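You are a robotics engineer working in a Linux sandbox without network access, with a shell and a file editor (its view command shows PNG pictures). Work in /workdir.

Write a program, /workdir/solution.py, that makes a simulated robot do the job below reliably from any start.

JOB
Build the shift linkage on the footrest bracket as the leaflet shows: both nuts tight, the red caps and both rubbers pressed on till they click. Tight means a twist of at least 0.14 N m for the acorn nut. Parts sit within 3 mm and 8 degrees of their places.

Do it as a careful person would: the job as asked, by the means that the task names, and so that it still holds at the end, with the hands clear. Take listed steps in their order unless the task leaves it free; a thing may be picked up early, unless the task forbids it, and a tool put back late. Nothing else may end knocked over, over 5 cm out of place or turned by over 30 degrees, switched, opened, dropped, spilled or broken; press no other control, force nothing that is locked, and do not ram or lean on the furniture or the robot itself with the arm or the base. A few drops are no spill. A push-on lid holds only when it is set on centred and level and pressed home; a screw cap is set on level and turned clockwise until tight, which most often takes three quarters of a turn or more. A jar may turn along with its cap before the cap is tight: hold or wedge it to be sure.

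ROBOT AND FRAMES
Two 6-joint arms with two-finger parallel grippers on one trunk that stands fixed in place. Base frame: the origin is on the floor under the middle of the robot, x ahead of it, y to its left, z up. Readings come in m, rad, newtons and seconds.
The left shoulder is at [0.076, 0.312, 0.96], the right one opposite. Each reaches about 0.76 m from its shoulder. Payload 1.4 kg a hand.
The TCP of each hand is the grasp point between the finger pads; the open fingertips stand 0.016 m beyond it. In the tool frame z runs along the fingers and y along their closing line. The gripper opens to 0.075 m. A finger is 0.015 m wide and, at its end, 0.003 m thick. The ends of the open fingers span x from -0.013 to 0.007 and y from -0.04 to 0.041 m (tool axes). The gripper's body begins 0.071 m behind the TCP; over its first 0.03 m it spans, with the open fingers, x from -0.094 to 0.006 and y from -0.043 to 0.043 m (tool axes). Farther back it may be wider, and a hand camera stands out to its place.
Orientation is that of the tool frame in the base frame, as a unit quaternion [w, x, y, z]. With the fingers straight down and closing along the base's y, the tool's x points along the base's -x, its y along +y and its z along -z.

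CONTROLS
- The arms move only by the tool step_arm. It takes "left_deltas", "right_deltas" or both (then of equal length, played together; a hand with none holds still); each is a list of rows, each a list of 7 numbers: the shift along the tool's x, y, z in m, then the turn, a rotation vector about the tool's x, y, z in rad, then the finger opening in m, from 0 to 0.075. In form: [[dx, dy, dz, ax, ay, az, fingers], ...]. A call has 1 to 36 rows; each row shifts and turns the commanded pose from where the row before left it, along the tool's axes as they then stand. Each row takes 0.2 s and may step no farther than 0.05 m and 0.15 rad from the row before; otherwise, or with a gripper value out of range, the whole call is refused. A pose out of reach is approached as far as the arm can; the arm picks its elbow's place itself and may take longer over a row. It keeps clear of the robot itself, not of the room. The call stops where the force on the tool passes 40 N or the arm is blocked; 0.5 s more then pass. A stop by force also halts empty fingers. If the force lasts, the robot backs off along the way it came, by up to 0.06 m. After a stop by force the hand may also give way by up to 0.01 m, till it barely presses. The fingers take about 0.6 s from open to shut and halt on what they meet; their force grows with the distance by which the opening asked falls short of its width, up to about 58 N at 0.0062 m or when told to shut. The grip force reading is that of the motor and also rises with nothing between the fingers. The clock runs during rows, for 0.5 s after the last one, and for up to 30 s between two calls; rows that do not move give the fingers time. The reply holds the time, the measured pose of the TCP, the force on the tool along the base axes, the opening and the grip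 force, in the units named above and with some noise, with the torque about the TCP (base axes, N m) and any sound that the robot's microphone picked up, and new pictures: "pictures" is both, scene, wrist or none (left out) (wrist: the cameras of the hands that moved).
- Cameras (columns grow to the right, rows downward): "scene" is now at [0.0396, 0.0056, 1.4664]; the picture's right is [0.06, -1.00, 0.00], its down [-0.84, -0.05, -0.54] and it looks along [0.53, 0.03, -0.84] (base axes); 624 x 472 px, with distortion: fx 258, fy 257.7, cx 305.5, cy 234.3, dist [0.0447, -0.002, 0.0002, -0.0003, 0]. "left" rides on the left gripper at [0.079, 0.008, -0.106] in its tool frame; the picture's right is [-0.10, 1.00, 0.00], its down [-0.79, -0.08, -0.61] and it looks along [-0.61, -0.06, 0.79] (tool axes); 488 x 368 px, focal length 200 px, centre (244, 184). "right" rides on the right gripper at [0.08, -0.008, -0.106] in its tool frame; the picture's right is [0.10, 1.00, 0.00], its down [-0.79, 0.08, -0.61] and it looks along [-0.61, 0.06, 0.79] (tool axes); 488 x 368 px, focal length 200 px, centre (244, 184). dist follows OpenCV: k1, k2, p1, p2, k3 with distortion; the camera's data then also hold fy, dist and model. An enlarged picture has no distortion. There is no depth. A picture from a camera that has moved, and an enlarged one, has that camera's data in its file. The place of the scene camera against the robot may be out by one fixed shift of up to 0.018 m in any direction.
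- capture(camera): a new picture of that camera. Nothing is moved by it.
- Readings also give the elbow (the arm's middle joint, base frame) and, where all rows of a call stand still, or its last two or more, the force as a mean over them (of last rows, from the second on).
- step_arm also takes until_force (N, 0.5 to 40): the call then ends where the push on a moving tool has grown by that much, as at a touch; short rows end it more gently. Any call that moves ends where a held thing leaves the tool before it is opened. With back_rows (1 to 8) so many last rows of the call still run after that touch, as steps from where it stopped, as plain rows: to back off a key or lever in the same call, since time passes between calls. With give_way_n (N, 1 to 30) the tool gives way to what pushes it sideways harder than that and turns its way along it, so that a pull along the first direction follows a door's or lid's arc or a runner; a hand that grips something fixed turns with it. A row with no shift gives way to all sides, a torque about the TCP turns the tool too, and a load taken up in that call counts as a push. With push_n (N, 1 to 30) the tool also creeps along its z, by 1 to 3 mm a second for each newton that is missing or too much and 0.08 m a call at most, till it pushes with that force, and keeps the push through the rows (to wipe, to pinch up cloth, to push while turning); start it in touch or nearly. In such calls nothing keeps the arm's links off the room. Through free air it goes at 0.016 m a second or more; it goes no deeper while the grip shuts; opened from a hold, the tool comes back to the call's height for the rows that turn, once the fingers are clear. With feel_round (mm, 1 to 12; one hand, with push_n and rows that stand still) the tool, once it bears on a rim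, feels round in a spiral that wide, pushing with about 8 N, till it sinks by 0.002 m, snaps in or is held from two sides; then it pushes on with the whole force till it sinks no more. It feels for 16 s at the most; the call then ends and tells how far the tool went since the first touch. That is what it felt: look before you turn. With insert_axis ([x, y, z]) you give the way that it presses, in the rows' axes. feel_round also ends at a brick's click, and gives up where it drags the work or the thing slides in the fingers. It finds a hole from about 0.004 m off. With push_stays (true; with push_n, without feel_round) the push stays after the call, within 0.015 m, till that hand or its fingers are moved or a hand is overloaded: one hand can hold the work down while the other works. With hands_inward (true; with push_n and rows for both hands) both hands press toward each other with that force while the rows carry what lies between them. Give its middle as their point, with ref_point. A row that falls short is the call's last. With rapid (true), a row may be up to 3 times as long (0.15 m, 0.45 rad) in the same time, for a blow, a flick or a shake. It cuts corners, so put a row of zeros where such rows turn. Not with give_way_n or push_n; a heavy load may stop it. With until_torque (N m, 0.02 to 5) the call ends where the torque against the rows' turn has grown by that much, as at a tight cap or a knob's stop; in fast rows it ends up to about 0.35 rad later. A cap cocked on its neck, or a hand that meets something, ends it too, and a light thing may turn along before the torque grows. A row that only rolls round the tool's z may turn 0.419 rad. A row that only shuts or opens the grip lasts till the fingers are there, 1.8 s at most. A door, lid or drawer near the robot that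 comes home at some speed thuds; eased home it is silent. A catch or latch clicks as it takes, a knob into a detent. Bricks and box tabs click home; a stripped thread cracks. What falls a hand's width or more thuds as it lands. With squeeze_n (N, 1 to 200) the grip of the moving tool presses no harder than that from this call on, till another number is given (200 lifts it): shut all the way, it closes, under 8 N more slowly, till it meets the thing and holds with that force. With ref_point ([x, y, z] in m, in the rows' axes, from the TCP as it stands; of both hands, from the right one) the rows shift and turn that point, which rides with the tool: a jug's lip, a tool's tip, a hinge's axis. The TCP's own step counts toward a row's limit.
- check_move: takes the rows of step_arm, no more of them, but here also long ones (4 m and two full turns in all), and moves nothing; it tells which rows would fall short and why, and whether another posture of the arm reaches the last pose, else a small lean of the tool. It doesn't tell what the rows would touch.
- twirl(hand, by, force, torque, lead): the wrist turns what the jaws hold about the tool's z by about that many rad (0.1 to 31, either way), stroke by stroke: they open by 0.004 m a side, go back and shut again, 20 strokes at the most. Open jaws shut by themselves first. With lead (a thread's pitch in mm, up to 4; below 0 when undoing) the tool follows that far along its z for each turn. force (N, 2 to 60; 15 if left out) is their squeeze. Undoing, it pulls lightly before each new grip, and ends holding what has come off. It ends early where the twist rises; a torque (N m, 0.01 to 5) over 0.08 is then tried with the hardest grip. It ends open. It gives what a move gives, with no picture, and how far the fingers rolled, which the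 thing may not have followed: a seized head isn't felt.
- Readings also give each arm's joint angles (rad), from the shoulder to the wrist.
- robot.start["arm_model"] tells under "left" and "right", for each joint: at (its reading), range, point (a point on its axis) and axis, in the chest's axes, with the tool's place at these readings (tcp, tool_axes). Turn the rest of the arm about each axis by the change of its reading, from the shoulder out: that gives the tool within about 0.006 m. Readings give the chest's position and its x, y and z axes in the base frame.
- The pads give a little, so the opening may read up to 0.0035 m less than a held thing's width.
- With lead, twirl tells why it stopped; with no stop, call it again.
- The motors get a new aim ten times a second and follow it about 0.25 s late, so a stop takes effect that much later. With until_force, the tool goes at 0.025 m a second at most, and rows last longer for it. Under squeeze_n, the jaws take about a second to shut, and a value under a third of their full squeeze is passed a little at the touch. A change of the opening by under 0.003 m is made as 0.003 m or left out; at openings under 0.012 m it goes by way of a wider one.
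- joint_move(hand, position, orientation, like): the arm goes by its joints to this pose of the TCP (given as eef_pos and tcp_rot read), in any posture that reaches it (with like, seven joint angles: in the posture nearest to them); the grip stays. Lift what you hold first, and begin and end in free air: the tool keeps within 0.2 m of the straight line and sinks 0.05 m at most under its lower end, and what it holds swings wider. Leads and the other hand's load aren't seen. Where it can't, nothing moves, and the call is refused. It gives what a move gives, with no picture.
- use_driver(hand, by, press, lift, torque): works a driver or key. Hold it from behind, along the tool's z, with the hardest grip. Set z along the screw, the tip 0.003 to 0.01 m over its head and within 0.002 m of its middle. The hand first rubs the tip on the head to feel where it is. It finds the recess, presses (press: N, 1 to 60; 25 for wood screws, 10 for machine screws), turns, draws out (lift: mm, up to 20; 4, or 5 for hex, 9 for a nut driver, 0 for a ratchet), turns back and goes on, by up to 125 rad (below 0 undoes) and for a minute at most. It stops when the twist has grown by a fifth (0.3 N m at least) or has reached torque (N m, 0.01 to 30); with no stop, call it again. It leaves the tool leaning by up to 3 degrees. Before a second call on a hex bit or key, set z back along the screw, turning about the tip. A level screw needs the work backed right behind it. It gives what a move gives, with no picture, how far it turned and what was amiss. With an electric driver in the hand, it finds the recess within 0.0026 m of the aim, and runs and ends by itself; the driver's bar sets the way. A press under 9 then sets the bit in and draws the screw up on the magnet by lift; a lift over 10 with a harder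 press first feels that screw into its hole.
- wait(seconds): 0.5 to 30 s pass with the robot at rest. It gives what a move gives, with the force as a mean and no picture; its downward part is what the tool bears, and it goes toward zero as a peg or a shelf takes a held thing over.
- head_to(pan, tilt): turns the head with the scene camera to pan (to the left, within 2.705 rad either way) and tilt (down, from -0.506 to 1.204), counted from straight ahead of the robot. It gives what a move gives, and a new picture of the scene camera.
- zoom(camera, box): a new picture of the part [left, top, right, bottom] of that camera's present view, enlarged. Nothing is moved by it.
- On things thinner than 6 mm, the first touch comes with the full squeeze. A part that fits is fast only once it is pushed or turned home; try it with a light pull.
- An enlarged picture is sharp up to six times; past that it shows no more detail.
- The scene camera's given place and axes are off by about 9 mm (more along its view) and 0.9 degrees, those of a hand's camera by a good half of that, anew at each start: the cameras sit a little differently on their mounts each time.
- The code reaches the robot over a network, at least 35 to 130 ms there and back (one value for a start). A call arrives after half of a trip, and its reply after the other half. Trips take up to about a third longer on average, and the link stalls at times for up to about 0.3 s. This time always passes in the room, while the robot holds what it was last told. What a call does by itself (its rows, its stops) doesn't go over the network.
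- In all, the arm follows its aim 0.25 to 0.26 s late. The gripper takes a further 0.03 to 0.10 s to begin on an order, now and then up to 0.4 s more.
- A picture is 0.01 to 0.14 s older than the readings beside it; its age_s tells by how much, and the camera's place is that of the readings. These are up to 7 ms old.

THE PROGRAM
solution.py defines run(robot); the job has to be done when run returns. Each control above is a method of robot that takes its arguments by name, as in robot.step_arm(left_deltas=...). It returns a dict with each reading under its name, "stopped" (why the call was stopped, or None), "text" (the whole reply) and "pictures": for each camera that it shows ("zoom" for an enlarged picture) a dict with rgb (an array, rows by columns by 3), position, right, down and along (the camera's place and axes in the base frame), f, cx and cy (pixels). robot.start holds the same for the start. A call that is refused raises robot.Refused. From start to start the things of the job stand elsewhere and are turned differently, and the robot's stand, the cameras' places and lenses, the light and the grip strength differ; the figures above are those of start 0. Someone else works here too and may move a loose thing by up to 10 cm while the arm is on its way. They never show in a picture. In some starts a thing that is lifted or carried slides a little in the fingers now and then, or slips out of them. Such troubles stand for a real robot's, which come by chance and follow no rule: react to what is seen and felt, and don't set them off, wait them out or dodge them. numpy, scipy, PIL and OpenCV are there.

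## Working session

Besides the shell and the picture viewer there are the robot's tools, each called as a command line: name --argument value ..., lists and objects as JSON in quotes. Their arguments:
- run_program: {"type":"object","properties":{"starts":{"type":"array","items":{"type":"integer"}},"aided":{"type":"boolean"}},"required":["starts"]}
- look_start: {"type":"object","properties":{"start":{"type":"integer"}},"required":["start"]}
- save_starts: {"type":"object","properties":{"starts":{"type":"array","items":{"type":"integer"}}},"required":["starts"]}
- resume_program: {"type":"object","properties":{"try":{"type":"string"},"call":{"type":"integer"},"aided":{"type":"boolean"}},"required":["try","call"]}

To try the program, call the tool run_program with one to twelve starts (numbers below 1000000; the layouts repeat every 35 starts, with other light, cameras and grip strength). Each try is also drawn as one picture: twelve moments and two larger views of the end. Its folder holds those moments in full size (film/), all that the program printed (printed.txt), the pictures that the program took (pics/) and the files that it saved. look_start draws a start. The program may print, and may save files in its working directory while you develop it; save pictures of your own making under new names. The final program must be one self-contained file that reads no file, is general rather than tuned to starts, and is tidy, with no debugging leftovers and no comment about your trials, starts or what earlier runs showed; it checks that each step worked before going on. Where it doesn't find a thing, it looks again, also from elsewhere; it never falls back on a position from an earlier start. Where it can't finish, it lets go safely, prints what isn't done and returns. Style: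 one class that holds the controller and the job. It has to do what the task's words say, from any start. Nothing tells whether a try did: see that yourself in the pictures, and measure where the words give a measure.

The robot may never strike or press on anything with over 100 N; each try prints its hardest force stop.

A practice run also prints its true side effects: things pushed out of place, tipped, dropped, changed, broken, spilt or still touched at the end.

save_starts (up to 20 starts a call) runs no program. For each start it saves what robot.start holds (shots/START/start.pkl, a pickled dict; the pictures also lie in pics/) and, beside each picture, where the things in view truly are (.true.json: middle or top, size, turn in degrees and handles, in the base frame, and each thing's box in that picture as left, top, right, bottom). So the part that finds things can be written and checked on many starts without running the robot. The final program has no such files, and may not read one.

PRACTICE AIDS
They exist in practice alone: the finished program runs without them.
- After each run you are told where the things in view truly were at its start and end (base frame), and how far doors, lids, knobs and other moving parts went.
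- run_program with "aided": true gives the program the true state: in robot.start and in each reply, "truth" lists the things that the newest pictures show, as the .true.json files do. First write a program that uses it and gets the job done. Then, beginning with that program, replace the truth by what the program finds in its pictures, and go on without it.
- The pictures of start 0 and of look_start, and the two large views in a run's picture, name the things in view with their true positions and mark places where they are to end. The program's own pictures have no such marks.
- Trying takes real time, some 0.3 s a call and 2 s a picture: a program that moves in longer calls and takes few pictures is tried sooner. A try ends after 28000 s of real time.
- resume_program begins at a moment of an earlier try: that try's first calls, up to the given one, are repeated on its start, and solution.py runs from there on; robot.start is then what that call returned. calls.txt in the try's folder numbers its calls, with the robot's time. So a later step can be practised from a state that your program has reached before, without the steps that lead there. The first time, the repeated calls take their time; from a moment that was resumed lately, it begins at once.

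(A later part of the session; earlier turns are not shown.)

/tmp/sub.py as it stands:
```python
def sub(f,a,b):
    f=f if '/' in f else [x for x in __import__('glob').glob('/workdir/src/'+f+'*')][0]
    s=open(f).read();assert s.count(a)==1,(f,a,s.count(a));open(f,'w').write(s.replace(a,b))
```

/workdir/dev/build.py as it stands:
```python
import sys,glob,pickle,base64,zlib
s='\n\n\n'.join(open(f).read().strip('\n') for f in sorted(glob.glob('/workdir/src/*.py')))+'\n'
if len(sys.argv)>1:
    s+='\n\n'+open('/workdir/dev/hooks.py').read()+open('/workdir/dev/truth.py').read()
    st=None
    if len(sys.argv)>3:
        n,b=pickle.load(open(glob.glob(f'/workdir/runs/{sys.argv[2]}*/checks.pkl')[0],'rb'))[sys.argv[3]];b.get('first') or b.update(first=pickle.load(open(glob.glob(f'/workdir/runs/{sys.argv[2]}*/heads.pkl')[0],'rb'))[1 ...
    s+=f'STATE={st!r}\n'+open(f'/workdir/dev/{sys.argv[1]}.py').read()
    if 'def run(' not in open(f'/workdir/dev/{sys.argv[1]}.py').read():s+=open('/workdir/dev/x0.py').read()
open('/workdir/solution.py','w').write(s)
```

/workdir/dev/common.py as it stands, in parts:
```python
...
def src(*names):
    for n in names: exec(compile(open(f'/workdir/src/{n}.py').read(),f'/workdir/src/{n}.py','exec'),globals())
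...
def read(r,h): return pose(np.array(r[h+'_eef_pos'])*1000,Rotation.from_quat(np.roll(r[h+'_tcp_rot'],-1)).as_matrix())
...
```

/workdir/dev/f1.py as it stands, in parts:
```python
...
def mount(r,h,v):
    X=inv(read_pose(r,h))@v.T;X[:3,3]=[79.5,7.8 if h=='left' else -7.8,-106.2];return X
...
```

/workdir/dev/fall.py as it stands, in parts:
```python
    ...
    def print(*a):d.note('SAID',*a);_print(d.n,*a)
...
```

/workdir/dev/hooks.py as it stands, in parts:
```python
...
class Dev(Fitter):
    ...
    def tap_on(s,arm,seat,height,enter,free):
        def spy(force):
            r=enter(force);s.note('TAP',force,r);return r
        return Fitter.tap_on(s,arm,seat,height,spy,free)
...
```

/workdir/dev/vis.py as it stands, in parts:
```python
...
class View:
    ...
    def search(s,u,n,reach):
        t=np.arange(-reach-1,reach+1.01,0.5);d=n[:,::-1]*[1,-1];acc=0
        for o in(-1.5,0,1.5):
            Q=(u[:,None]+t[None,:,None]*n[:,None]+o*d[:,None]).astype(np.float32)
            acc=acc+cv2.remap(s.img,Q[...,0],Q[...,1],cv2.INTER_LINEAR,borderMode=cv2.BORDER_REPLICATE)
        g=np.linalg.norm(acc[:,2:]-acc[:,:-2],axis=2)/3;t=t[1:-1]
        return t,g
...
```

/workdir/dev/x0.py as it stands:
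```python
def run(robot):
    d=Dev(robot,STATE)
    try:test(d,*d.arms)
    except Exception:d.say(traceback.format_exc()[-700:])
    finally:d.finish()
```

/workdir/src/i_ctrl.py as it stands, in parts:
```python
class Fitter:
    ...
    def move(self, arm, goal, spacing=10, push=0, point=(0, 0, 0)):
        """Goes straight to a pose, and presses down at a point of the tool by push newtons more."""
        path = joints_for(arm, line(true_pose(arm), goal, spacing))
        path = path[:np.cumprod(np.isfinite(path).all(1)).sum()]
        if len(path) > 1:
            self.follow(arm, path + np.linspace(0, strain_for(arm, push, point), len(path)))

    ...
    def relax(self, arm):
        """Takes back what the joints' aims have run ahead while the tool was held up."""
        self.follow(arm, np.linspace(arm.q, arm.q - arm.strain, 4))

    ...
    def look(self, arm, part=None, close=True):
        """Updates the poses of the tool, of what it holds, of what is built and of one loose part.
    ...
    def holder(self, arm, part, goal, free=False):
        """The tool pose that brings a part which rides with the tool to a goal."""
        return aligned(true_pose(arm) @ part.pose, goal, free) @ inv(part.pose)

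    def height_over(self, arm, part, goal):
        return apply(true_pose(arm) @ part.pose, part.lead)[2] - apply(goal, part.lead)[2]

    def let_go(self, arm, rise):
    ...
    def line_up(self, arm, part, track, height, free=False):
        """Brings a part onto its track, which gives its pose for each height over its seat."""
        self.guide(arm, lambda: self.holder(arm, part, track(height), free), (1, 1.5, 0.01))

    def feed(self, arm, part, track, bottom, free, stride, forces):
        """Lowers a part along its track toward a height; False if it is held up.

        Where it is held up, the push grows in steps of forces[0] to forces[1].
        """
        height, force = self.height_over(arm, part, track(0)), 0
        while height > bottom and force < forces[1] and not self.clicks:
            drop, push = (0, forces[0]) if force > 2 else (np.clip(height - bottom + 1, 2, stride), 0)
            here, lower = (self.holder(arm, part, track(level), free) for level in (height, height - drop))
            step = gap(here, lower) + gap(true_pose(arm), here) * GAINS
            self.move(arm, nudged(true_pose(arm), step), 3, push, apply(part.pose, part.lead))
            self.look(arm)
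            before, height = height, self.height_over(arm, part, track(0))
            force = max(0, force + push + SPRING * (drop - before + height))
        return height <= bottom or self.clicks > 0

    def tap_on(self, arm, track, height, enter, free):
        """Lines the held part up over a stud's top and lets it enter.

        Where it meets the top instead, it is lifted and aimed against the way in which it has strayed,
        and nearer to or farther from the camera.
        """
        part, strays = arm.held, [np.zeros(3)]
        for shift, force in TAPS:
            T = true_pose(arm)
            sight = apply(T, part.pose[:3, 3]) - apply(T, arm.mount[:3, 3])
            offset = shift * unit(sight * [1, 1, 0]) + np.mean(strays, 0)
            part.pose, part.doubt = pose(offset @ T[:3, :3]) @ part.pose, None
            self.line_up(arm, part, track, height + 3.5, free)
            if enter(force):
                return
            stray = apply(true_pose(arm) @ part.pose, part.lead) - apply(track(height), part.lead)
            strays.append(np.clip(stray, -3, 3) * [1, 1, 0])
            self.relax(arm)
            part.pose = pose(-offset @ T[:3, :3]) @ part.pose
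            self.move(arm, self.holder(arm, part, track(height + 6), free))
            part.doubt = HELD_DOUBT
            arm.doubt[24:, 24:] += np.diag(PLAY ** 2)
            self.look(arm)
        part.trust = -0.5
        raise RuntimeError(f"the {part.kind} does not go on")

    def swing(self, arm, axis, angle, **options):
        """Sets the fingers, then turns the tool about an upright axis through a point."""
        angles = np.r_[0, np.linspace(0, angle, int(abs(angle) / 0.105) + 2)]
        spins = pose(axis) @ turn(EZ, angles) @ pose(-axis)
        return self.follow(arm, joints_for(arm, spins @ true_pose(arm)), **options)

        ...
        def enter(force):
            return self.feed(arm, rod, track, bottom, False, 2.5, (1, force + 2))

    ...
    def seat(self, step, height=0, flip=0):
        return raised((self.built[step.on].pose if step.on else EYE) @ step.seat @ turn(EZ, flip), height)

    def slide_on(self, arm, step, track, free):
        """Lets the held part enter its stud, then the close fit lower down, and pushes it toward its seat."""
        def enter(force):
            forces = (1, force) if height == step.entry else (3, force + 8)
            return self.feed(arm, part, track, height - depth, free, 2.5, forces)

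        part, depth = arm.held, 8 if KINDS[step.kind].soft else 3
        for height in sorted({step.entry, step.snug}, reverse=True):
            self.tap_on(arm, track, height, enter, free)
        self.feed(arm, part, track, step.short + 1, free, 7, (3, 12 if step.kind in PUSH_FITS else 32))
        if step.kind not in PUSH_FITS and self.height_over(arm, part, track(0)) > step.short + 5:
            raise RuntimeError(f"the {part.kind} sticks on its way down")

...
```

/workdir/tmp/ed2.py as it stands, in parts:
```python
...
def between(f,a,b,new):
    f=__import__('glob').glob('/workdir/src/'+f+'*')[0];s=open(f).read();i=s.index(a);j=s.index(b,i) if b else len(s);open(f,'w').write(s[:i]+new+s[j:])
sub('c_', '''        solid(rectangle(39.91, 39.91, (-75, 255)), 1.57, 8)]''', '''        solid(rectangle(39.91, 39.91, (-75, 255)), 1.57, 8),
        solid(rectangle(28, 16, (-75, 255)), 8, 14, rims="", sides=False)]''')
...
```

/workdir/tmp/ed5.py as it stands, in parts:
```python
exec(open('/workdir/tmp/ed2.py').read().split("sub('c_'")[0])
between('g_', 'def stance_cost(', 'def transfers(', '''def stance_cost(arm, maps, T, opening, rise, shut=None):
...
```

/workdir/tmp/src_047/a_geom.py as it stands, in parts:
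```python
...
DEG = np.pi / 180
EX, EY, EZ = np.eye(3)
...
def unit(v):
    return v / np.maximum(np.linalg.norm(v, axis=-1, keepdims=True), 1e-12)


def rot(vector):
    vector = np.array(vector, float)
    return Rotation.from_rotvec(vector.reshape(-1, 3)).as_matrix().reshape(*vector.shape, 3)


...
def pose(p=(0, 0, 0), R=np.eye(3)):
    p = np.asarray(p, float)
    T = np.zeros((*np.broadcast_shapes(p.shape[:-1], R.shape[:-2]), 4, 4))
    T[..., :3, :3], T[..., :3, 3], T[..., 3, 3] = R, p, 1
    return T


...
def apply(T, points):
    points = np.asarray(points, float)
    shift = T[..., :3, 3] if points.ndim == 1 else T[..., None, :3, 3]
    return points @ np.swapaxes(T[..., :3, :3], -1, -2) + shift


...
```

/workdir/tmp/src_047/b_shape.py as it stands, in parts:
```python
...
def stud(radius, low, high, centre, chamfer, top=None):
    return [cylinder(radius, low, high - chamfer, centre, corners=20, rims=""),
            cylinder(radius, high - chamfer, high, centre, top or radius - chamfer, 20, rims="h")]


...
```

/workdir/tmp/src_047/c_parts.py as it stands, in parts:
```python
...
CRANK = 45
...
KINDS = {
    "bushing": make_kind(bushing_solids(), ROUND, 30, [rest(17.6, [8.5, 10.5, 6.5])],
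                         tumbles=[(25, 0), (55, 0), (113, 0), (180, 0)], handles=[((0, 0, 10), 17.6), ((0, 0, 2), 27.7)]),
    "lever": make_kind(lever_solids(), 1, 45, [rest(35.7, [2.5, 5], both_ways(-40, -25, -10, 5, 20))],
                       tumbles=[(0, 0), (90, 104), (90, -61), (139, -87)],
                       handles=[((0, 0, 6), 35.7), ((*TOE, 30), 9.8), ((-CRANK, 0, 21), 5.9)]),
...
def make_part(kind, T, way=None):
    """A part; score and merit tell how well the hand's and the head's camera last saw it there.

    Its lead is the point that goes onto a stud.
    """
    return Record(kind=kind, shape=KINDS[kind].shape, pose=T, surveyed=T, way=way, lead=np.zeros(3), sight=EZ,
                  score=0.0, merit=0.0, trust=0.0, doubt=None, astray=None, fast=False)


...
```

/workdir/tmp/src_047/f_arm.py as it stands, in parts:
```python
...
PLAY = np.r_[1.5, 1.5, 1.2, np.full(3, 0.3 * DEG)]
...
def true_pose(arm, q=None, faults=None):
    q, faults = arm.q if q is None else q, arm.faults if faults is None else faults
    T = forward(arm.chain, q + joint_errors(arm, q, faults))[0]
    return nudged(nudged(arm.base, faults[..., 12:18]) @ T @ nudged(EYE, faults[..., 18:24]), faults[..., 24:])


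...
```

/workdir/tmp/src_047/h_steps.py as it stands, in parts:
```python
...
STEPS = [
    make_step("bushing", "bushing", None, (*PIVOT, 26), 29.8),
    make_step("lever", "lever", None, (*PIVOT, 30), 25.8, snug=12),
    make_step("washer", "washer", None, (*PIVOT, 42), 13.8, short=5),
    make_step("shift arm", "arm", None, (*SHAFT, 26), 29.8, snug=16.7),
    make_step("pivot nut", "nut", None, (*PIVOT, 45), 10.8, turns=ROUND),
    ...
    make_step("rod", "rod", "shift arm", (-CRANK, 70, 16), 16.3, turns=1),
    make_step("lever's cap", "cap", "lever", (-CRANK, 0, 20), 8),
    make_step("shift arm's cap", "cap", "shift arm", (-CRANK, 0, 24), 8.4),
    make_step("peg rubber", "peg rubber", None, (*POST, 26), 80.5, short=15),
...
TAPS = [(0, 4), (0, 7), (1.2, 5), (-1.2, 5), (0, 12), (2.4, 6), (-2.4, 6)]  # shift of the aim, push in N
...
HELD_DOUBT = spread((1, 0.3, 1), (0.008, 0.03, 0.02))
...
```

View /workdir/tmp/a.png

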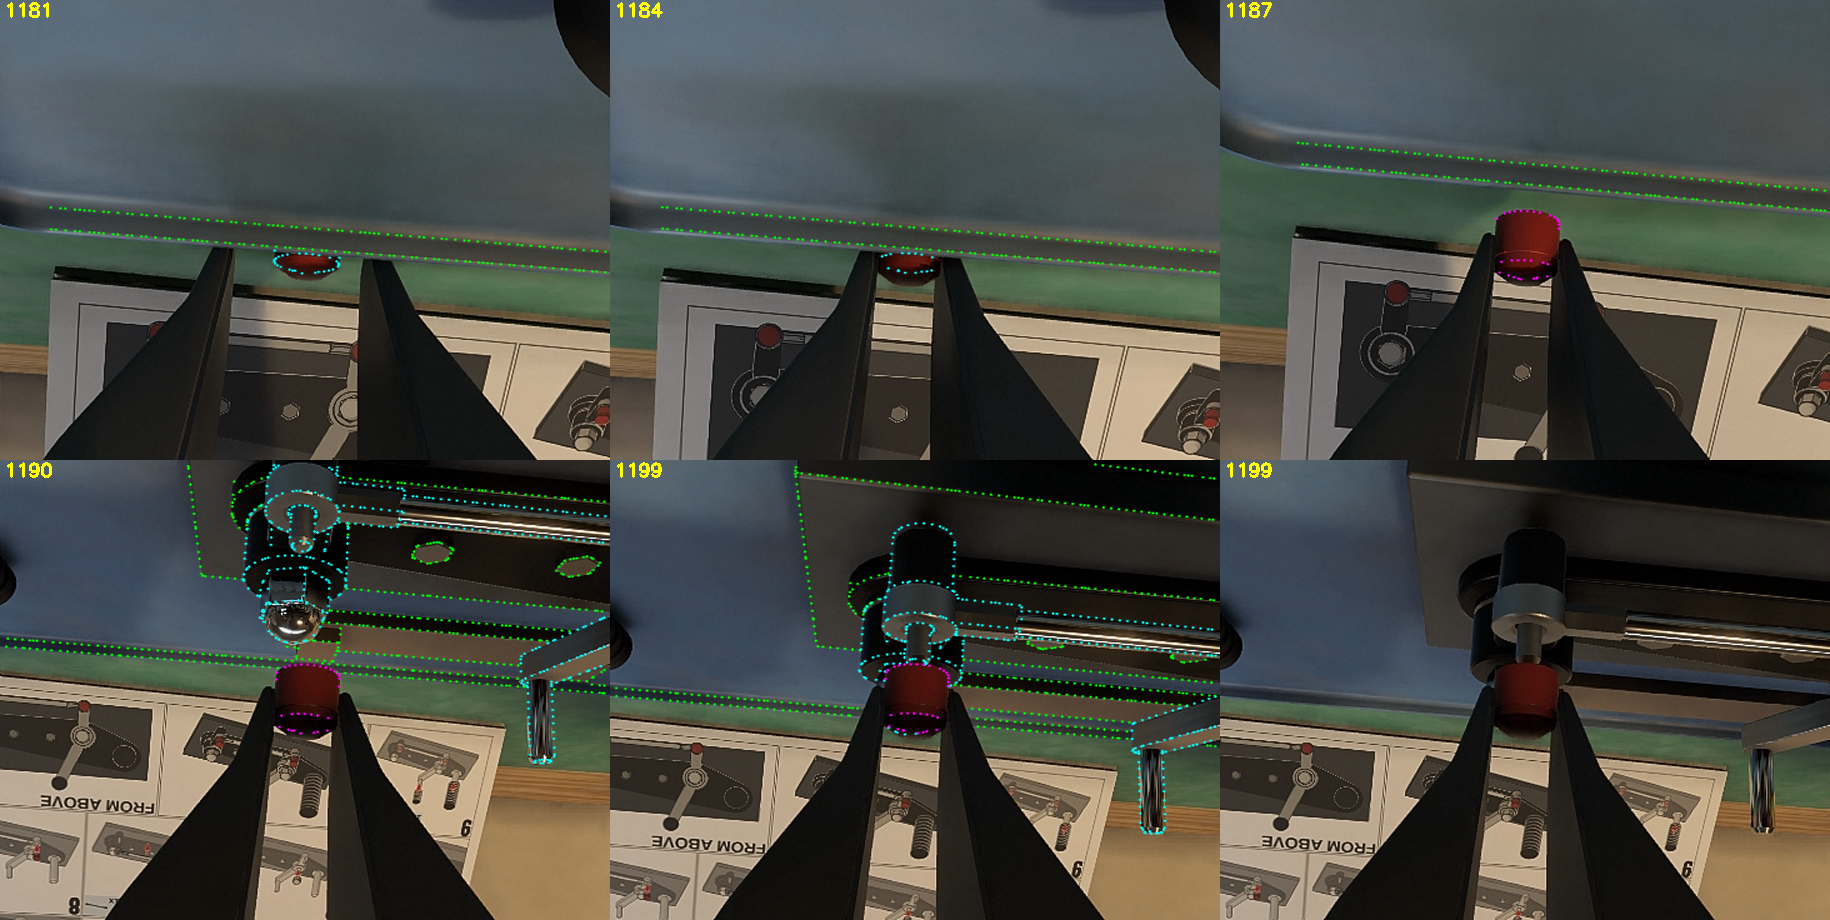

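```bash
cd /workdir; cat > tmp/t16.py <<'E'
exec(open('/workdir/dev/common.py').read());import re
for f in('c_parts','d_vision','e_find','f_arm','g_plan','h_steps'):src(f)
def arr(s):return np.array(s.split(),float)
for d in sorted(glob.glob('/workdir/runs/04[1-9]*/log.txt')):
    step=None
    for l in open(d):
        if m:=re.search(r'place z \[(.*?)\] x \[(.*?)\]',l):s=unit(106*arr(m[1])/10+19*arr(m[1])/10-79.5*arr(m[2])/10)
        if m:=re.search(r'PLACE (.*)',l):step=[s_ for s_ in STEPS if s_.name==m[1].strip()][0];E=[];k=0
        elif step and(m:=re.search(r'held \S+ slid \[(.*?)\] at \[(.*?)\] tilt \[(.*?)\] yaw (\S+) TRUE \[(.*?)\]',l)):
            P=arr(m[2]);K=KINDS[step.kind].shape.points;t=arr(m[3])*DEG;T=pose(P,rot([-t[1],t[0],0])@rot([0,0,float(m[4])*DEG]))
            E.append(np.r_[apply(T,(K.max(0)+K.min(0))/2)-arr(m[5]),P[2]])
        elif step and(m:=re.search(r'TAP (\d+) (\w+)',l)) and step.kind in('cap','nut','washer') and E:
            z0={'cap':50,'nut':45,'washer':42}[step.kind]
            if k==0:e=np.mean(E,0)
            if k==0 and m[2]=='False':print(d.split('/')[-2],step.name,'far %.1f z %.1f slope %.2f'%(e[:3]@unit(s*[1,1,0]),e[2],-s[2]/np.hypot(*s[:2])),'h %.1f'%(E[-1][3]-z0-step.entry),end='')
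            elif m[2]=='False':print(' %.1f'%(E[-1][3]-z0-step.entry),end='')
            if m[2]=='True' and k or k==6:print(' ->',m[2])
            k+=1
E
OMP_NUM_THREADS=1 python3 tmp/t16.py
```

```text
042_start11 pivot nut far 0.9 z -0.1 slope 2.42 h -0.2 -> True
042_start11 lever's cap far 1.9 z -1.0 slope 0.77 h 0.0 -> True
042_start2 lever's cap far 0.8 z 0.5 slope 0.52 h -0.1 -> True
042_start4 shaft nut far -1.2 z 1.3 slope 0.77 h 0.9 -> True
042_start6 shaft nut far -1.8 z 2.5 slope 1.09 h 2.1 1.6 -> True
042_start8 shaft nut far -0.3 z 0.9 slope 0.77 h -0.2 -> True
045_start13 washer far 1.7 z -1.0 slope 1.57 h -2.5 -> True
045_start8 pivot nut far -2.4 z 3.6 slope 1.09 h 3.0 -> True
047_start12 lever's cap far 4.7 z -1.0 slope 0.35 h -0.2 -0.5 -0.4 -0.7 -> True
047_start15 washer far 2.0 z -1.4 slope 1.57 h -2.5 -> True
047_start15 shaft nut far 2.0 z -1.2 slope 1.57 h -1.8 -3.0 -> True
047_start15 shift arm's cap far -0.6 z 0.9 slope 0.52 h 1.8 1.9 1.4 2.1 1.3 1.7 2.4 -> False
047_start15 shift arm's cap far -2.3 z 1.5 slope 0.35 h 1.9 2.1 2.0 -> True
047_start4 washer far 1.8 z -1.0 slope 1.57 h -2.3 -> True
047_start4 shaft nut far -1.3 z 2.1 slope 0.77 h 1.3 -> True
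047_start4 lever's cap far 2.7 z 0.4 slope 0.22 h 0.8 0.6 -> True
047_start4 shift arm's cap far 2.7 z -1.3 slope 0.52 h -0.8 -0.8 -> True
047_start6 shaft nut far 4.1 z -3.0 slope 0.77 h -3.6 -1.6 -0.6 -> True
047_start6 lever's cap far -1.4 z 1.0 slope 0.22 h 1.7 -> True
047_start6 shift arm's cap far 0.9 z 0.1 slope 1.57 h 0.8 -> True
047_start9 lever's cap far -1.8 z 1.9 slope 0.22 h 1.8 1.8 -> True
049_start16 shift arm's cap far 3.9 z -1.2 slope 0.35 h -0.7 -> True
```

```bash
cd /workdir; cat > tmp/ed9.py <<'E'
exec(open('/workdir/tmp/ed2.py').read().split("sub('c_'")[0])
between('i_','    def tap_on(','    def swing(','''    def tap_on(self, arm, track, height, enter, free):
        """Lines the held part up over a stud's top and lets it enter.

        Where it meets the top instead, the height at which it does so tells its distance from the camera.
        It is then lifted, and aimed against the way in which it has strayed and a little nearer or farther.
        """
        part, strays = arm.held, [np.zeros(3)]
        for shift, force in TAPS:
            R = true_pose(arm)[:3, :3]
            sight = unit(R @ (part.pose[:3, 3] - arm.mount[:3, 3]))
            offset = shift * unit(sight * [1, 1, 0]) + np.mean(strays, 0)
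            part.pose, part.doubt = pose(offset @ R) @ part.pose, None
            self.line_up(arm, part, track, height + 3.5, free)
            if enter(force):
                return
            strays.append(np.clip(part.landing, -3, 3) * [1, 1, 0])
            farther = np.clip((height - part.landing[2]) * sight[2] / (sight[2] ** 2 + 0.05), -4, 4)
            slide = sight * (0 if KINDS[part.kind].soft else farther)
            part.pose, part.grip = pose((slide - offset) @ R) @ part.pose, pose(slide @ R) @ part.grip
            self.relax(arm)
            self.move(arm, self.holder(arm, part, track(height + 6), free))
            part.doubt = HELD_DOUBT
            arm.doubt[24:, 24:] += np.diag(PLAY ** 2)
            self.look(arm)
        part.trust = -0.5
        raise RuntimeError(f"the {part.kind} does not go on")

''')
sub('i_','''    def height_over(self, arm, part, goal):
        return apply(true_pose(arm) @ part.pose, part.lead)[2] - apply(goal, part.lead)[2]
''','''    def offset_from(self, arm, part, goal):
        return apply(true_pose(arm) @ part.pose, part.lead) - apply(goal, part.lead)

    def height_over(self, arm, part, goal):
        return self.offset_from(arm, part, goal)[2]
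''')
sub('i_','''        return height <= bottom or self.clicks > 0
''','''        part.landing = self.offset_from(arm, part, track(0))
        return height <= bottom or self.clicks > 0
''')
sub('i_','8 if KINDS[step.kind].soft else 3','8 if KINDS[step.kind].soft else 4')
sub('h_','(-CRANK, 0, 20), 8)','(-CRANK, 0, 20), 8.9)')
sub('h_','(-CRANK, 0, 24), 8.4)','(-CRANK, 0, 24), 9.4)')
sub('c_','''    Its lead is the point that goes onto a stud.
    """
    return Record(kind=kind, shape=KINDS[kind].shape, pose=T, surveyed=T, way=way, lead=np.zeros(3), sight=EZ,
''','''    Its lead is the point that goes onto a stud, and landing is where that point last came to rest over its seat.
    """
    return Record(kind=kind, shape=KINDS[kind].shape, pose=T, surveyed=T, way=way, sight=EZ,
                  lead=np.zeros(3), landing=np.zeros(3),
''')
E
python3 tmp/ed9.py; sed -i "s/r=enter(force);s.note('TAP',force,r);return r/r=enter(force);s.note('TAP',force,r,fmt(arm.held.landing-height*EZ));return r/" dev/hooks.py; grep -n "grip" src/i_ctrl.py | grep -v '"""' | cut -c1-140; rm -rf runs/*/pics; python3 dev/build.py r1
```

```text
264:            arm.held.shape = shape_in_grip(arm.held, self.width(arm))
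316:    def approach(self, arm, part, grip):
319:        self.travel(arm, drawn_back(part.pose @ grip, 45))
325:            self.guide(arm, lambda: drawn_back(part.pose @ grip, distance), tolerance, part)
329:                    shun(part.way, grip)
333:            if np.linalg.norm(gap(true_pose(arm), drawn_back(part.pose @ grip, distance))[:3]) > 12:
334:                shun(part.way, grip)
351:        arm, grip = plan.arm, inv(part.pose) @ plan.pick
354:        self.approach(arm, part, grip)
358:            shun(part.way, grip)
366:        spin = turn(EZ, heading(grip @ seen) * (KINDS[part.kind].symmetry == 1))
367:        offset = (seen[:3, 3] - inv(grip)[:3, 3]) * [1, 0, 1]
368:        held = arm.held = make_part(part.kind, pose(offset) @ inv(grip) @ spin, part.way)
369:        held.grip, held.doubt, held.width, held.trust = held.pose, HELD_DOUBT, plan.width, part.trust
394:        self.travel(arm, raised(goal, 30) @ inv(part.grip))
442:            part.pose, part.grip = pose((slide - offset) @ R) @ part.pose, pose(slide @ R) @ part.grip
675:            raise RuntimeError(f"no grip brings the {part.kind} to its place")
687:            shun(part.way, inv(arm.held.grip))
690:            self.set_down(arm, plan.pick @ arm.held.grip, part.way)
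```

```bash
cd /workdir; cat > tmp/ed9.py <<'E'
exec(open('/workdir/tmp/ed2.py').read().split("sub('c_'")[0])
sub('i_','part, strays = arm.held, [np.zeros(3)]','part, strays, slack = arm.held, [np.zeros(3)], np.array([-6.0, 6.0])')
sub('i_','''            farther = np.clip((height - part.landing[2]) * sight[2] / (sight[2] ** 2 + 0.05), -4, 4)
''','''            farther = np.clip((height - part.landing[2]) * sight[2] / (sight[2] ** 2 + 0.05), *slack)
            slack -= farther
''')
E
python3 tmp/ed9.py; python3 dev/build.py r1; python3 -c "import solution"
```

```text
(no output)
```

run_program --starts '[4,6,8,12,13,17,18,19]' --aided true

```text
start 4: the program ran to its end; ended at 1454 s after 1394 calls; force stops 0; side effects: none; picture: runs/050_start4/film.png
truly, at the start (base frame, m): pivot bushing middle [0.412, 0.253, 0.752], turned -70.0 degrees; shift lever middle [0.576, 0.347, 0.768], turned -98.0 degrees; thrust washer middle [0.44, 0.335, 0.759], turned -90.0 degrees; shift arm middle [0.534, -0.153, 0.76], turned 113.0 degrees; shift rod middle [0.635, 0.07, 0.764], turned -90.0 degrees; acorn nut middle [0.541, 0.251, 0.753], turned 63.0 degrees; acorn nut middle [0.398, -0.266, 0.749], turned -85.0 degrees; rod retaining cap middle [0.554, -0.238, 0.751], turned -89.0 degrees; small toe rubber middle [0.413, -0.139, 0.754], turned -178.0 degrees; large foot peg rubber middle [0.609, -0.21, 0.76], turned 83.0 degrees; washer rest middle [0.44, 0.335, 0.751], turned -90.0 degrees; lock spring middle [0.487, -0.46, 0.756], turned -90.0 degrees; adjuster nut middle [0.486, -0.38, 0.752], turned -90.0 degrees; release parts board middle [0.523, -0.45, 0.75], turned -90.0 degrees; outer release ramp middle [0.543, -0.505,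 0.752], turned -90.0 degrees; inner release ramp middle [0.547, -0.406, 0.752], turned 65.0 degrees
truly, at the end (base frame, m): shift lever middle [0.525, 0.11, 0.798], turned -92.0 degrees; thrust washer middle [0.511, 0.12, 0.787], turned 125.0 degrees; shift arm middle [0.492, -0.02, 0.786], turned -89.0 degrees; shift rod middle [0.635, 0.07, 0.764], turned -90.0 degrees; acorn nut middle [0.58, 0.259, 0.753], turned 138.0 degrees; acorn nut middle [0.51, 0.12, 0.798], turned -40.0 degrees; rod retaining cap middle [0.699, 0.328, 0.747], turned 138.0 degrees; rod retaining cap middle [0.554, -0.238, 0.751], turned -89.0 degrees; small toe rubber middle [0.413, -0.139, 0.754], turned -178.0 degrees; large foot peg rubber middle [0.609, -0.21, 0.76], turned 83.0 degrees; lock spring middle [0.487, -0.46, 0.756], turned -90.0 degrees; washer rest middle [0.44, 0.335, 0.751], turned -90.0 degrees; adjuster nut middle [0.486, -0.38, 0.752], turned -90.0 degrees; release parts board middle [0.523, -0.45, 0.75], turned -90.0 degrees; outer release ramp middle [0.543, -0.505, 0.752], turned -90.0 degrees; inner release ramp middle [0.547, -0.406, 0.752], turned 65.0 degrees
529 pivot nut: the nut has slipped out of the fingers
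548 pivot nut: the nut is not where it was seen
564 pivot nut: the nut is not where it was seen
924 shaft nut: the nut is not where it was seen
940 shaft nut: the nut is not where it was seen
975 shaft nut: the nut is not where it was seen
991 shaft nut: the nut is not where it was seen
1017 shaft nut: the nut is not where it was seen
1043 shaft nut: the nut is not where it was seen
1081 shaft nut: no grip brings the nut to its place
1127 shaft nut: no grip brings the nut to its place
1173 shaft nut: no nut is in sight
1219 shaft nut: no grip brings the nut to its place
1265 shaft nut: no nut is in sight
1302 shaft nut: no grip brings the nut to its place
1348 shaft nut: no nut is in sight
1394 shaft nut: no nut is in sight
1394 the shaft nut is given up
1394 Not done: shaft nut, rod, lever's cap, shift arm's cap, peg rubber, toe rubber
1990s real 298s cpu

start 6: the program ran to its end; ended at 1923 s after 1844 calls; force stops 0; side effects: none; picture: runs/050_start6/film.png
truly, at the start (base frame, m): pivot bushing middle [0.444, 0.342, 0.752], turned -16.0 degrees; shift lever middle [0.562, 0.271, 0.768], turned -105.0 degrees; thrust washer middle [0.44, 0.285, 0.759], turned -90.0 degrees; shift arm middle [0.483, -0.159, 0.76], turned 1.0 degrees; shift rod middle [0.635, 0.02, 0.764], turned -90.0 degrees; acorn nut middle [0.475, 0.192, 0.753], turned 123.0 degrees; acorn nut middle [0.461, -0.317, 0.749], turned -27.0 degrees; rod retaining cap middle [0.704, 0.196, 0.747], turned -164.0 degrees; rod retaining cap middle [0.515, -0.343, 0.747], turned -32.0 degrees; small toe rubber middle [0.663, -0.154, 0.754], turned 122.0 degrees; large foot peg rubber middle [0.645, -0.252, 0.76], turned -30.0 degrees; washer rest middle [0.44,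 0.285, 0.751], turned -90.0 degrees; adjuster nut middle [0.486, -0.43, 0.752], turned -90.0 degrees; footrest bracket middle [0.515, 0.03, 0.797], turned -90.0 degrees; blue job tray middle [0.54, 0.03, 0.746], turned -90.0 degrees; inner release ramp middle [0.547, -0.456, 0.752], turned 65.0 degrees
truly, at the end (base frame, m): shift lever middle [0.526, 0.059, 0.798], turned -89.0 degrees; thrust washer middle [0.51, 0.07, 0.787], turned 56.0 degrees; shift arm middle [0.492, -0.071, 0.786], turned -88.0 degrees; shift rod middle [0.466, -0.002, 0.79], turned -90.0 degrees; acorn nut middle [0.511, 0.069, 0.798], turned 111.0 degrees; acorn nut middle [0.511, -0.071, 0.798], turned -38.0 degrees; rod retaining cap middle [0.466, 0.068, 0.802], turned -152.0 degrees; rod retaining cap middle [0.466, -0.072, 0.801], turned 16.0 degrees; small toe rubber middle [0.586, 0.041, 0.806], turned 169.0 degrees; large foot peg rubber middle [0.535, 0.129, 0.814], turned 80.0 degrees; lock spring middle [0.487, -0.51, 0.756], turned -90.0 degrees; adjuster nut middle [0.486, -0.43, 0.752], turned -90.0 degrees; release parts board middle [0.523, -0.5, 0.75], turned -90.0 degrees; washer rest middle [0.439, 0.283, 0.751], turned -91.0 degrees; outer release ramp middle [0.543, -0.555, 0.752], turned -90.0 degrees; inner release ramp middle [0.547, -0.456, 0.752], turned 65.0 degrees
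1507 peg rubber: the peg rubber has slipped out of the fingers
1844 The shift linkage is built.
3066s real 322s cpu

start 8: the program ran to its end; ended at 1655 s after 1501 calls; force stops 0; side effects: none; picture: runs/050_start8/film.png
truly, at the start (base frame, m): pivot bushing middle [0.44, 0.27, 0.752], turned -90.0 degrees; shift lever middle [0.545, 0.379, 0.768], turned -53.0 degrees; thrust washer middle [0.44, 0.335, 0.759], turned -90.0 degrees; shift arm middle [0.432, -0.132, 0.76], turned 124.0 degrees; shift rod middle [0.635, 0.07, 0.764], turned -90.0 degrees; acorn nut middle [0.541, -0.194, 0.753], turned 120.0 degrees; rod retaining cap middle [0.64, 0.25, 0.751], turned -90.0 degrees; rod retaining cap middle [0.444, -0.266, 0.747], turned -89.0 degrees; small toe rubber middle [0.542, -0.136, 0.754], turned 93.0 degrees; large foot peg rubber middle [0.533, -0.303, 0.756], turned 107.0 degrees; footrest bracket middle [0.515, 0.08, 0.797], turned -90.0 degrees; lock spring middle [0.487, -0.46, 0.756], turned -90.0 degrees; blue job tray middle [0.54, 0.08, 0.746], turned -90.0 degrees; adjuster nut middle [0.486, -0.38, 0.752], turned -90.0 degrees; washer rest middle [0.44, 0.335, 0.751], turned -90.0 degrees; release parts board middle [0.523, -0.45, 0.75], turned -90.0 degrees
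truly, at the end (base frame, m): shift lever middle [0.525, 0.11, 0.798], turned -90.0 degrees; thrust washer middle [0.51, 0.12, 0.787], turned 148.0 degrees; shift arm middle [0.492, -0.02, 0.786], turned -89.0 degrees; shift rod middle [0.465, 0.049, 0.79], turned -90.0 degrees; acorn nut middle [0.51, 0.12, 0.798], turned -159.0 degrees; acorn nut middle [0.51, -0.02, 0.798], turned 141.0 degrees; rod retaining cap middle [0.465, 0.119, 0.802], turned -91.0 degrees; rod retaining cap middle [0.465, -0.021, 0.801], turned -42.0 degrees; small toe rubber middle [0.585, 0.09, 0.806], turned 168.0 degrees; large foot peg rubber middle [0.536, 0.18, 0.814], turned 3.0 degrees; lock spring middle [0.487, -0.46, 0.756], turned -90.0 degrees; washer rest middle [0.44, 0.335, 0.751], turned -90.0 degrees; adjuster nut middle [0.486, -0.38, 0.752], turned -90.0 degrees; release parts board middle [0.523, -0.45, 0.75], turned -90.0 degrees; outer release ramp middle [0.543, -0.505, 0.752], turned -90.0 degrees; inner release ramp middle [0.547, -0.406, 0.752], turned 65.0 degrees
1501 The shift linkage is built.
2642s real 272s cpu

start 12: the program ran to its end; ended at 3221 s after 3520 calls; force stops 24, the hardest at 48 N; side effects: none; picture: runs/050_start12/film.png
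truly, at the start (base frame, m): pivot bushing middle [0.325, 0.397, 0.748], turned -38.0 degrees; shift lever middle [0.505, 0.411, 0.768], turned 125.0 degrees; thrust washer middle [0.39, 0.385, 0.759], turned -90.0 degrees; shift arm middle [0.497, -0.069, 0.76], turned 58.0 degrees; shift rod middle [0.585, 0.12, 0.764], turned -90.0 degrees; acorn nut middle [0.45, 0.32, 0.753], turned -90.0 degrees; acorn nut middle [0.457, -0.257, 0.749], turned -7.0 degrees; rod retaining cap middle [0.653, 0.346, 0.747], turned -125.0 degrees; rod retaining cap middle [0.512, -0.227, 0.747], turned 107.0 degrees; small toe rubber middle [0.616, -0.079, 0.755], turned 141.0 degrees; large foot peg rubber middle [0.479, -0.179, 0.76], turned 95.0 degrees; lock spring middle [0.437, -0.41, 0.756], turned -90.0 degrees; adjuster nut middle [0.436, -0.33, 0.752], turned -90.0 degrees; release parts board middle [0.473, -0.4, 0.75], turned -90.0 degrees; outer release ramp middle [0.493, -0.455, 0.752], turned -90.0 degrees; inner release ramp middle [0.497, -0.356, 0.752], turned 65.0 degrees
truly, at the end (base frame, m): shift lever middle [0.477, 0.16, 0.798], turned -89.0 degrees; thrust washer middle [0.462, 0.169, 0.787], turned 149.0 degrees; shift arm middle [0.444, 0.028, 0.786], turned -88.0 degrees; shift rod middle [0.417, 0.098, 0.789], turned -90.0 degrees; acorn nut middle [0.462, 0.169, 0.798], turned -156.0 degrees; acorn nut middle [0.462, 0.029, 0.798], turned 159.0 degrees; rod retaining cap middle [0.417, 0.168, 0.801], turned -124.0 degrees; rod retaining cap middle [0.446, -0.074, 0.751], turned -57.0 degrees; small toe rubber middle [0.618, -0.08, 0.754], turned 141.0 degrees; large foot peg rubber middle [0.481, -0.18, 0.76], turned 95.0 degrees; washer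 rest middle [0.391, 0.384, 0.751], turned -90.0 degrees; lock spring middle [0.437, -0.41, 0.756], turned -90.0 degrees; outer release ramp middle [0.493, -0.455, 0.752], turned -90.0 degrees; adjuster nut middle [0.436, -0.33, 0.752], turned -90.0 degrees; release parts board middle [0.473, -0.4, 0.75], turned -90.0 degrees; inner release ramp middle [0.497, -0.356, 0.752], turned 65.0 degrees
1161 lever's cap: it has not clicked
1205 lever's cap: it has not clicked
1249 lever's cap: it has not clicked
1511 lever's cap: the cap does not go on
1861 lever's cap: the cap does not go on
1913 lever's cap: the cap has slipped out of the fingers
1952 lever's cap: the hand does not get to the cap
2351 lever's cap: the cap does not go on
2821 lever's cap: the cap does not go on
3151 lever's cap: the cap does not go on
3496 lever's cap: the cap does not go on
3518 the lever's cap is given up
3520 Not done: lever's cap, shift arm's cap, peg rubber, toe rubber
6449s real 595s cpu

start 13: the program ran to its end; ended at 1632 s after 1570 calls; force stops 0; side effects: none; picture: runs/050_start13/film.png
truly, at the start (base frame, m): pivot bushing middle [0.308, 0.259, 0.752], turned 74.0 degrees; shift lever middle [0.462, 0.321, 0.768], turned -105.0 degrees; thrust washer middle [0.34, 0.335, 0.759], turned -90.0 degrees; shift arm middle [0.522, -0.095, 0.76], turned 67.0 degrees; shift rod middle [0.535, 0.07, 0.764], turned -90.0 degrees; acorn nut middle [0.4, 0.27, 0.753], turned -90.0 degrees; acorn nut middle [0.359, -0.27, 0.749], turned 172.0 degrees; rod retaining cap middle [0.427, -0.19, 0.751], turned 154.0 degrees; small toe rubber middle [0.575, -0.156, 0.754], turned -176.0 degrees; large foot peg rubber middle [0.568, -0.228, 0.787], turned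 90.0 degrees; footrest bracket middle [0.415, 0.08, 0.797], turned -90.0 degrees; lock spring middle [0.387, -0.46, 0.756], turned -90.0 degrees; adjuster nut middle [0.386, -0.38, 0.752], turned -90.0 degrees; blue job tray middle [0.44, 0.08, 0.746], turned -90.0 degrees; release parts board middle [0.423, -0.45, 0.75], turned -90.0 degrees; outer release ramp middle [0.443, -0.505, 0.752], turned -90.0 degrees
truly, at the end (base frame, m): shift lever middle [0.425, 0.109, 0.798], turned -93.0 degrees; thrust washer middle [0.41, 0.12, 0.787], turned 148.0 degrees; shift arm middle [0.392, -0.019, 0.786], turned -91.0 degrees; shift rod middle [0.365, 0.052, 0.79], turned -90.0 degrees; acorn nut middle [0.41, 0.12, 0.798], turned -156.0 degrees; acorn nut middle [0.41, -0.02, 0.798], turned -97.0 degrees; rod retaining cap middle [0.365, 0.122, 0.802], turned 9.0 degrees; rod retaining cap middle [0.365, -0.019, 0.801], turned 150.0 degrees; small toe rubber middle [0.484, 0.085, 0.806], turned -144.0 degrees; large foot peg rubber middle [0.435, 0.18, 0.814], turned 135.0 degrees; lock spring middle [0.387, -0.46, 0.756], turned -90.0 degrees; adjuster nut middle [0.386, -0.38, 0.752], turned -90.0 degrees; washer rest middle [0.34, 0.335, 0.751], turned -90.0 degrees; release parts board middle [0.423, -0.45, 0.75], turned -90.0 degrees; outer release ramp middle [0.443, -0.505, 0.752], turned -90.0 degrees; inner release ramp middle [0.447, -0.406, 0.752], turned 65.0 degrees
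1570 The shift linkage is built.
2781s real 276s cpu

start 17: the program ran to its end; ended at 1756 s after 1651 calls; force stops 0; side effects: none; picture: runs/050_start17/film.png
truly, at the start (base frame, m): pivot bushing middle [0.435, 0.343, 0.752], turned -111.0 degrees; shift lever middle [0.57, 0.318, 0.768], turned 124.0 degrees; thrust washer middle [0.44, 0.285, 0.759], turned -90.0 degrees; shift arm middle [0.622, -0.141, 0.76], turned 10.0 degrees; shift rod middle [0.635, 0.02, 0.764], turned -90.0 degrees; acorn nut middle [0.542, 0.192, 0.753], turned -107.0 degrees; acorn nut middle [0.507, -0.327, 0.749], turned 86.0 degrees; rod retaining cap middle [0.415, -0.248, 0.751], turned 58.0 degrees; small toe rubber middle [0.675, -0.157, 0.754], turned -180.0 degrees; large foot peg rubber middle [0.423, -0.329, 0.756], turned 79.0 degrees; footrest bracket middle [0.515, 0.03, 0.797], turned -90.0 degrees; washer rest middle [0.44, 0.285, 0.751], turned -90.0 degrees; blue job tray middle [0.54, 0.03, 0.746], turned -90.0 degrees; rod rest middle [0.635, 0.02, 0.752], turned -90.0 degrees; adjuster nut middle [0.486, -0.43, 0.752], turned -90.0 degrees
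truly, at the end (base frame, m): shift lever middle [0.525, 0.06, 0.798], turned -89.0 degrees; thrust washer middle [0.51, 0.07, 0.787], turned 91.0 degrees; shift arm middle [0.491, -0.071, 0.786], turned -88.0 degrees; shift rod middle [0.464, -0.001, 0.79], turned -90.0 degrees; acorn nut middle [0.51, 0.07, 0.798], turned 143.0 degrees; acorn nut middle [0.51, -0.07, 0.798], turned 143.0 degrees; rod retaining cap middle [0.465, 0.069, 0.802], turned 36.0 degrees; rod retaining cap middle [0.465, -0.072, 0.801], turned -13.0 degrees; small toe rubber middle [0.586, 0.041, 0.806], turned 163.0 degrees; large foot peg rubber middle [0.535, 0.13, 0.814], turned 105.0 degrees; lock spring middle [0.487, -0.51, 0.756], turned -90.0 degrees; adjuster nut middle [0.486, -0.43, 0.752], turned -90.0 degrees; washer rest middle [0.44, 0.285, 0.751], turned -90.0 degrees; release parts board middle [0.523, -0.5, 0.75], turned -90.0 degrees; outer release ramp middle [0.543, -0.555, 0.752], turned -90.0 degrees; inner release ramp middle [0.547, -0.456, 0.752], turned 65.0 degrees
1651 The shift linkage is built.
2857s real 289s cpu

start 18: the program ran to its end; ended at 1696 s after 1581 calls; force stops 0; side effects: none; picture: runs/050_start18/film.png
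truly, at the start (base frame, m): pivot bushing middle [0.358, 0.393, 0.752], turned -36.0 degrees; shift lever middle [0.512, 0.321, 0.768], turned -105.0 degrees; thrust washer middle [0.39, 0.335, 0.759], turned -90.0 degrees; shift arm middle [0.471, -0.127, 0.76], turned -131.0 degrees; shift rod middle [0.585, 0.07, 0.764], turned -90.0 degrees; acorn nut middle [0.45, 0.27, 0.753], turned -90.0 degrees; acorn nut middle [0.414, -0.315, 0.749], turned -144.0 degrees; rod retaining cap middle [0.59, 0.25, 0.751], turned -90.0 degrees; rod retaining cap middle [0.548, -0.17, 0.751], turned -130.0 degrees; small toe rubber middle [0.621, -0.129, 0.754], turned 172.0 degrees; large foot peg rubber middle [0.615, -0.282, 0.756], turned 80.0 degrees; footrest bracket middle [0.465, 0.08, 0.797], turned -90.0 degrees; lock spring middle [0.437, -0.46, 0.756], turned -90.0 degrees; adjuster nut middle [0.436, -0.38, 0.752], turned -90.0 degrees; blue job tray middle [0.49, 0.08, 0.746], turned -90.0 degrees; release parts board middle [0.473, -0.45, 0.75], turned -90.0 degrees
truly, at the end (base frame, m): shift lever middle [0.475, 0.11, 0.798], turned -92.0 degrees; thrust washer middle [0.46, 0.121, 0.787], turned 146.0 degrees; shift arm middle [0.442, -0.02, 0.786], turned -91.0 degrees; shift rod middle [0.415, 0.051, 0.79], turned -90.0 degrees; acorn nut middle [0.46, 0.12, 0.798], turned 142.0 degrees; acorn nut middle [0.46, -0.02, 0.798], turned -69.0 degrees; rod retaining cap middle [0.416, 0.121, 0.802], turned -100.0 degrees; rod retaining cap middle [0.415, -0.019, 0.801], turned -128.0 degrees; small toe rubber middle [0.535, 0.088, 0.806], turned 169.0 degrees; large foot peg rubber middle [0.485, 0.18, 0.814], turned -1.0 degrees; lock spring middle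 [0.437, -0.46, 0.756], turned -90.0 degrees; washer rest middle [0.39, 0.335, 0.751], turned -90.0 degrees; adjuster nut middle [0.436, -0.38, 0.752], turned -90.0 degrees; release parts board middle [0.473, -0.45, 0.75], turned -90.0 degrees; outer release ramp middle [0.493, -0.505, 0.752], turned -90.0 degrees; inner release ramp middle [0.497, -0.406, 0.752], turned 65.0 degrees
1581 The shift linkage is built.
2782s real 287s cpu

start 19: the program ran to its end; ended at 1734 s after 1705 calls; force stops 0; side effects: none; picture: runs/050_start19/film.png
truly, at the start (base frame, m): pivot bushing middle [0.39, 0.17, 0.752], turned -90.0 degrees; shift lever middle [0.502, 0.262, 0.768], turned 124.0 degrees; thrust washer middle [0.39, 0.235, 0.759], turned -90.0 degrees; shift arm middle [0.477, -0.226, 0.76], turned 44.0 degrees; shift rod middle [0.585, -0.03, 0.764], turned -90.0 degrees; acorn nut middle [0.459, 0.146, 0.753], turned 48.0 degrees; acorn nut middle [0.58, -0.289, 0.753], turned -124.0 degrees; rod retaining cap middle [0.658, 0.192, 0.747], turned 44.0 degrees; rod retaining cap middle [0.359, -0.36, 0.747], turned 143.0 degrees; small toe rubber middle [0.376, -0.225, 0.754], turned -25.0 degrees; large foot peg rubber middle [0.512, -0.316, 0.76], turned 88.0 degrees; washer rest middle [0.39, 0.235, 0.751], turned -90.0 degrees; footrest bracket middle [0.465, -0.02, 0.797], turned -90.0 degrees; adjuster nut middle [0.436, -0.48, 0.752], turned -90.0 degrees; tappet middle [0.585, 0.476, 0.768], turned -90.0 degrees; blue job tray middle [0.49, -0.02, 0.746], turned -90.0 degrees
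truly, at the end (base frame, m): shift lever middle [0.476, 0.01, 0.798], turned -91.0 degrees; thrust washer middle [0.46, 0.02, 0.787], turned 133.0 degrees; shift arm middle [0.441, -0.12, 0.786], turned -91.0 degrees; shift rod middle [0.415, -0.049, 0.79], turned -90.0 degrees; acorn nut middle [0.46, 0.02, 0.798], turned -6.0 degrees; acorn nut middle [0.46, -0.12, 0.798], turned -156.0 degrees; rod retaining cap middle [0.416, 0.021, 0.802], turned 60.0 degrees; rod retaining cap middle [0.415, -0.119, 0.801], turned -111.0 degrees; small toe rubber middle [0.536, -0.01, 0.806], turned 179.0 degrees; large foot peg rubber middle [0.485, 0.08, 0.814], turned 87.0 degrees; adjuster nut middle [0.436, -0.48, 0.752], turned -90.0 degrees; lock spring middle [0.437, -0.56, 0.756], turned -90.0 degrees; release parts board middle [0.473, -0.55, 0.75], turned -90.0 degrees; inner release ramp middle [0.497, -0.506, 0.752], turned 65.0 degrees; outer release ramp middle [0.493, -0.605, 0.752], turned -90.0 degrees; washer rest middle [0.39, 0.235, 0.751], turned -90.0 degrees
398 shift arm: the arm is not where it was seen
1705 The shift linkage is built.
2703s real 289s cpu
```

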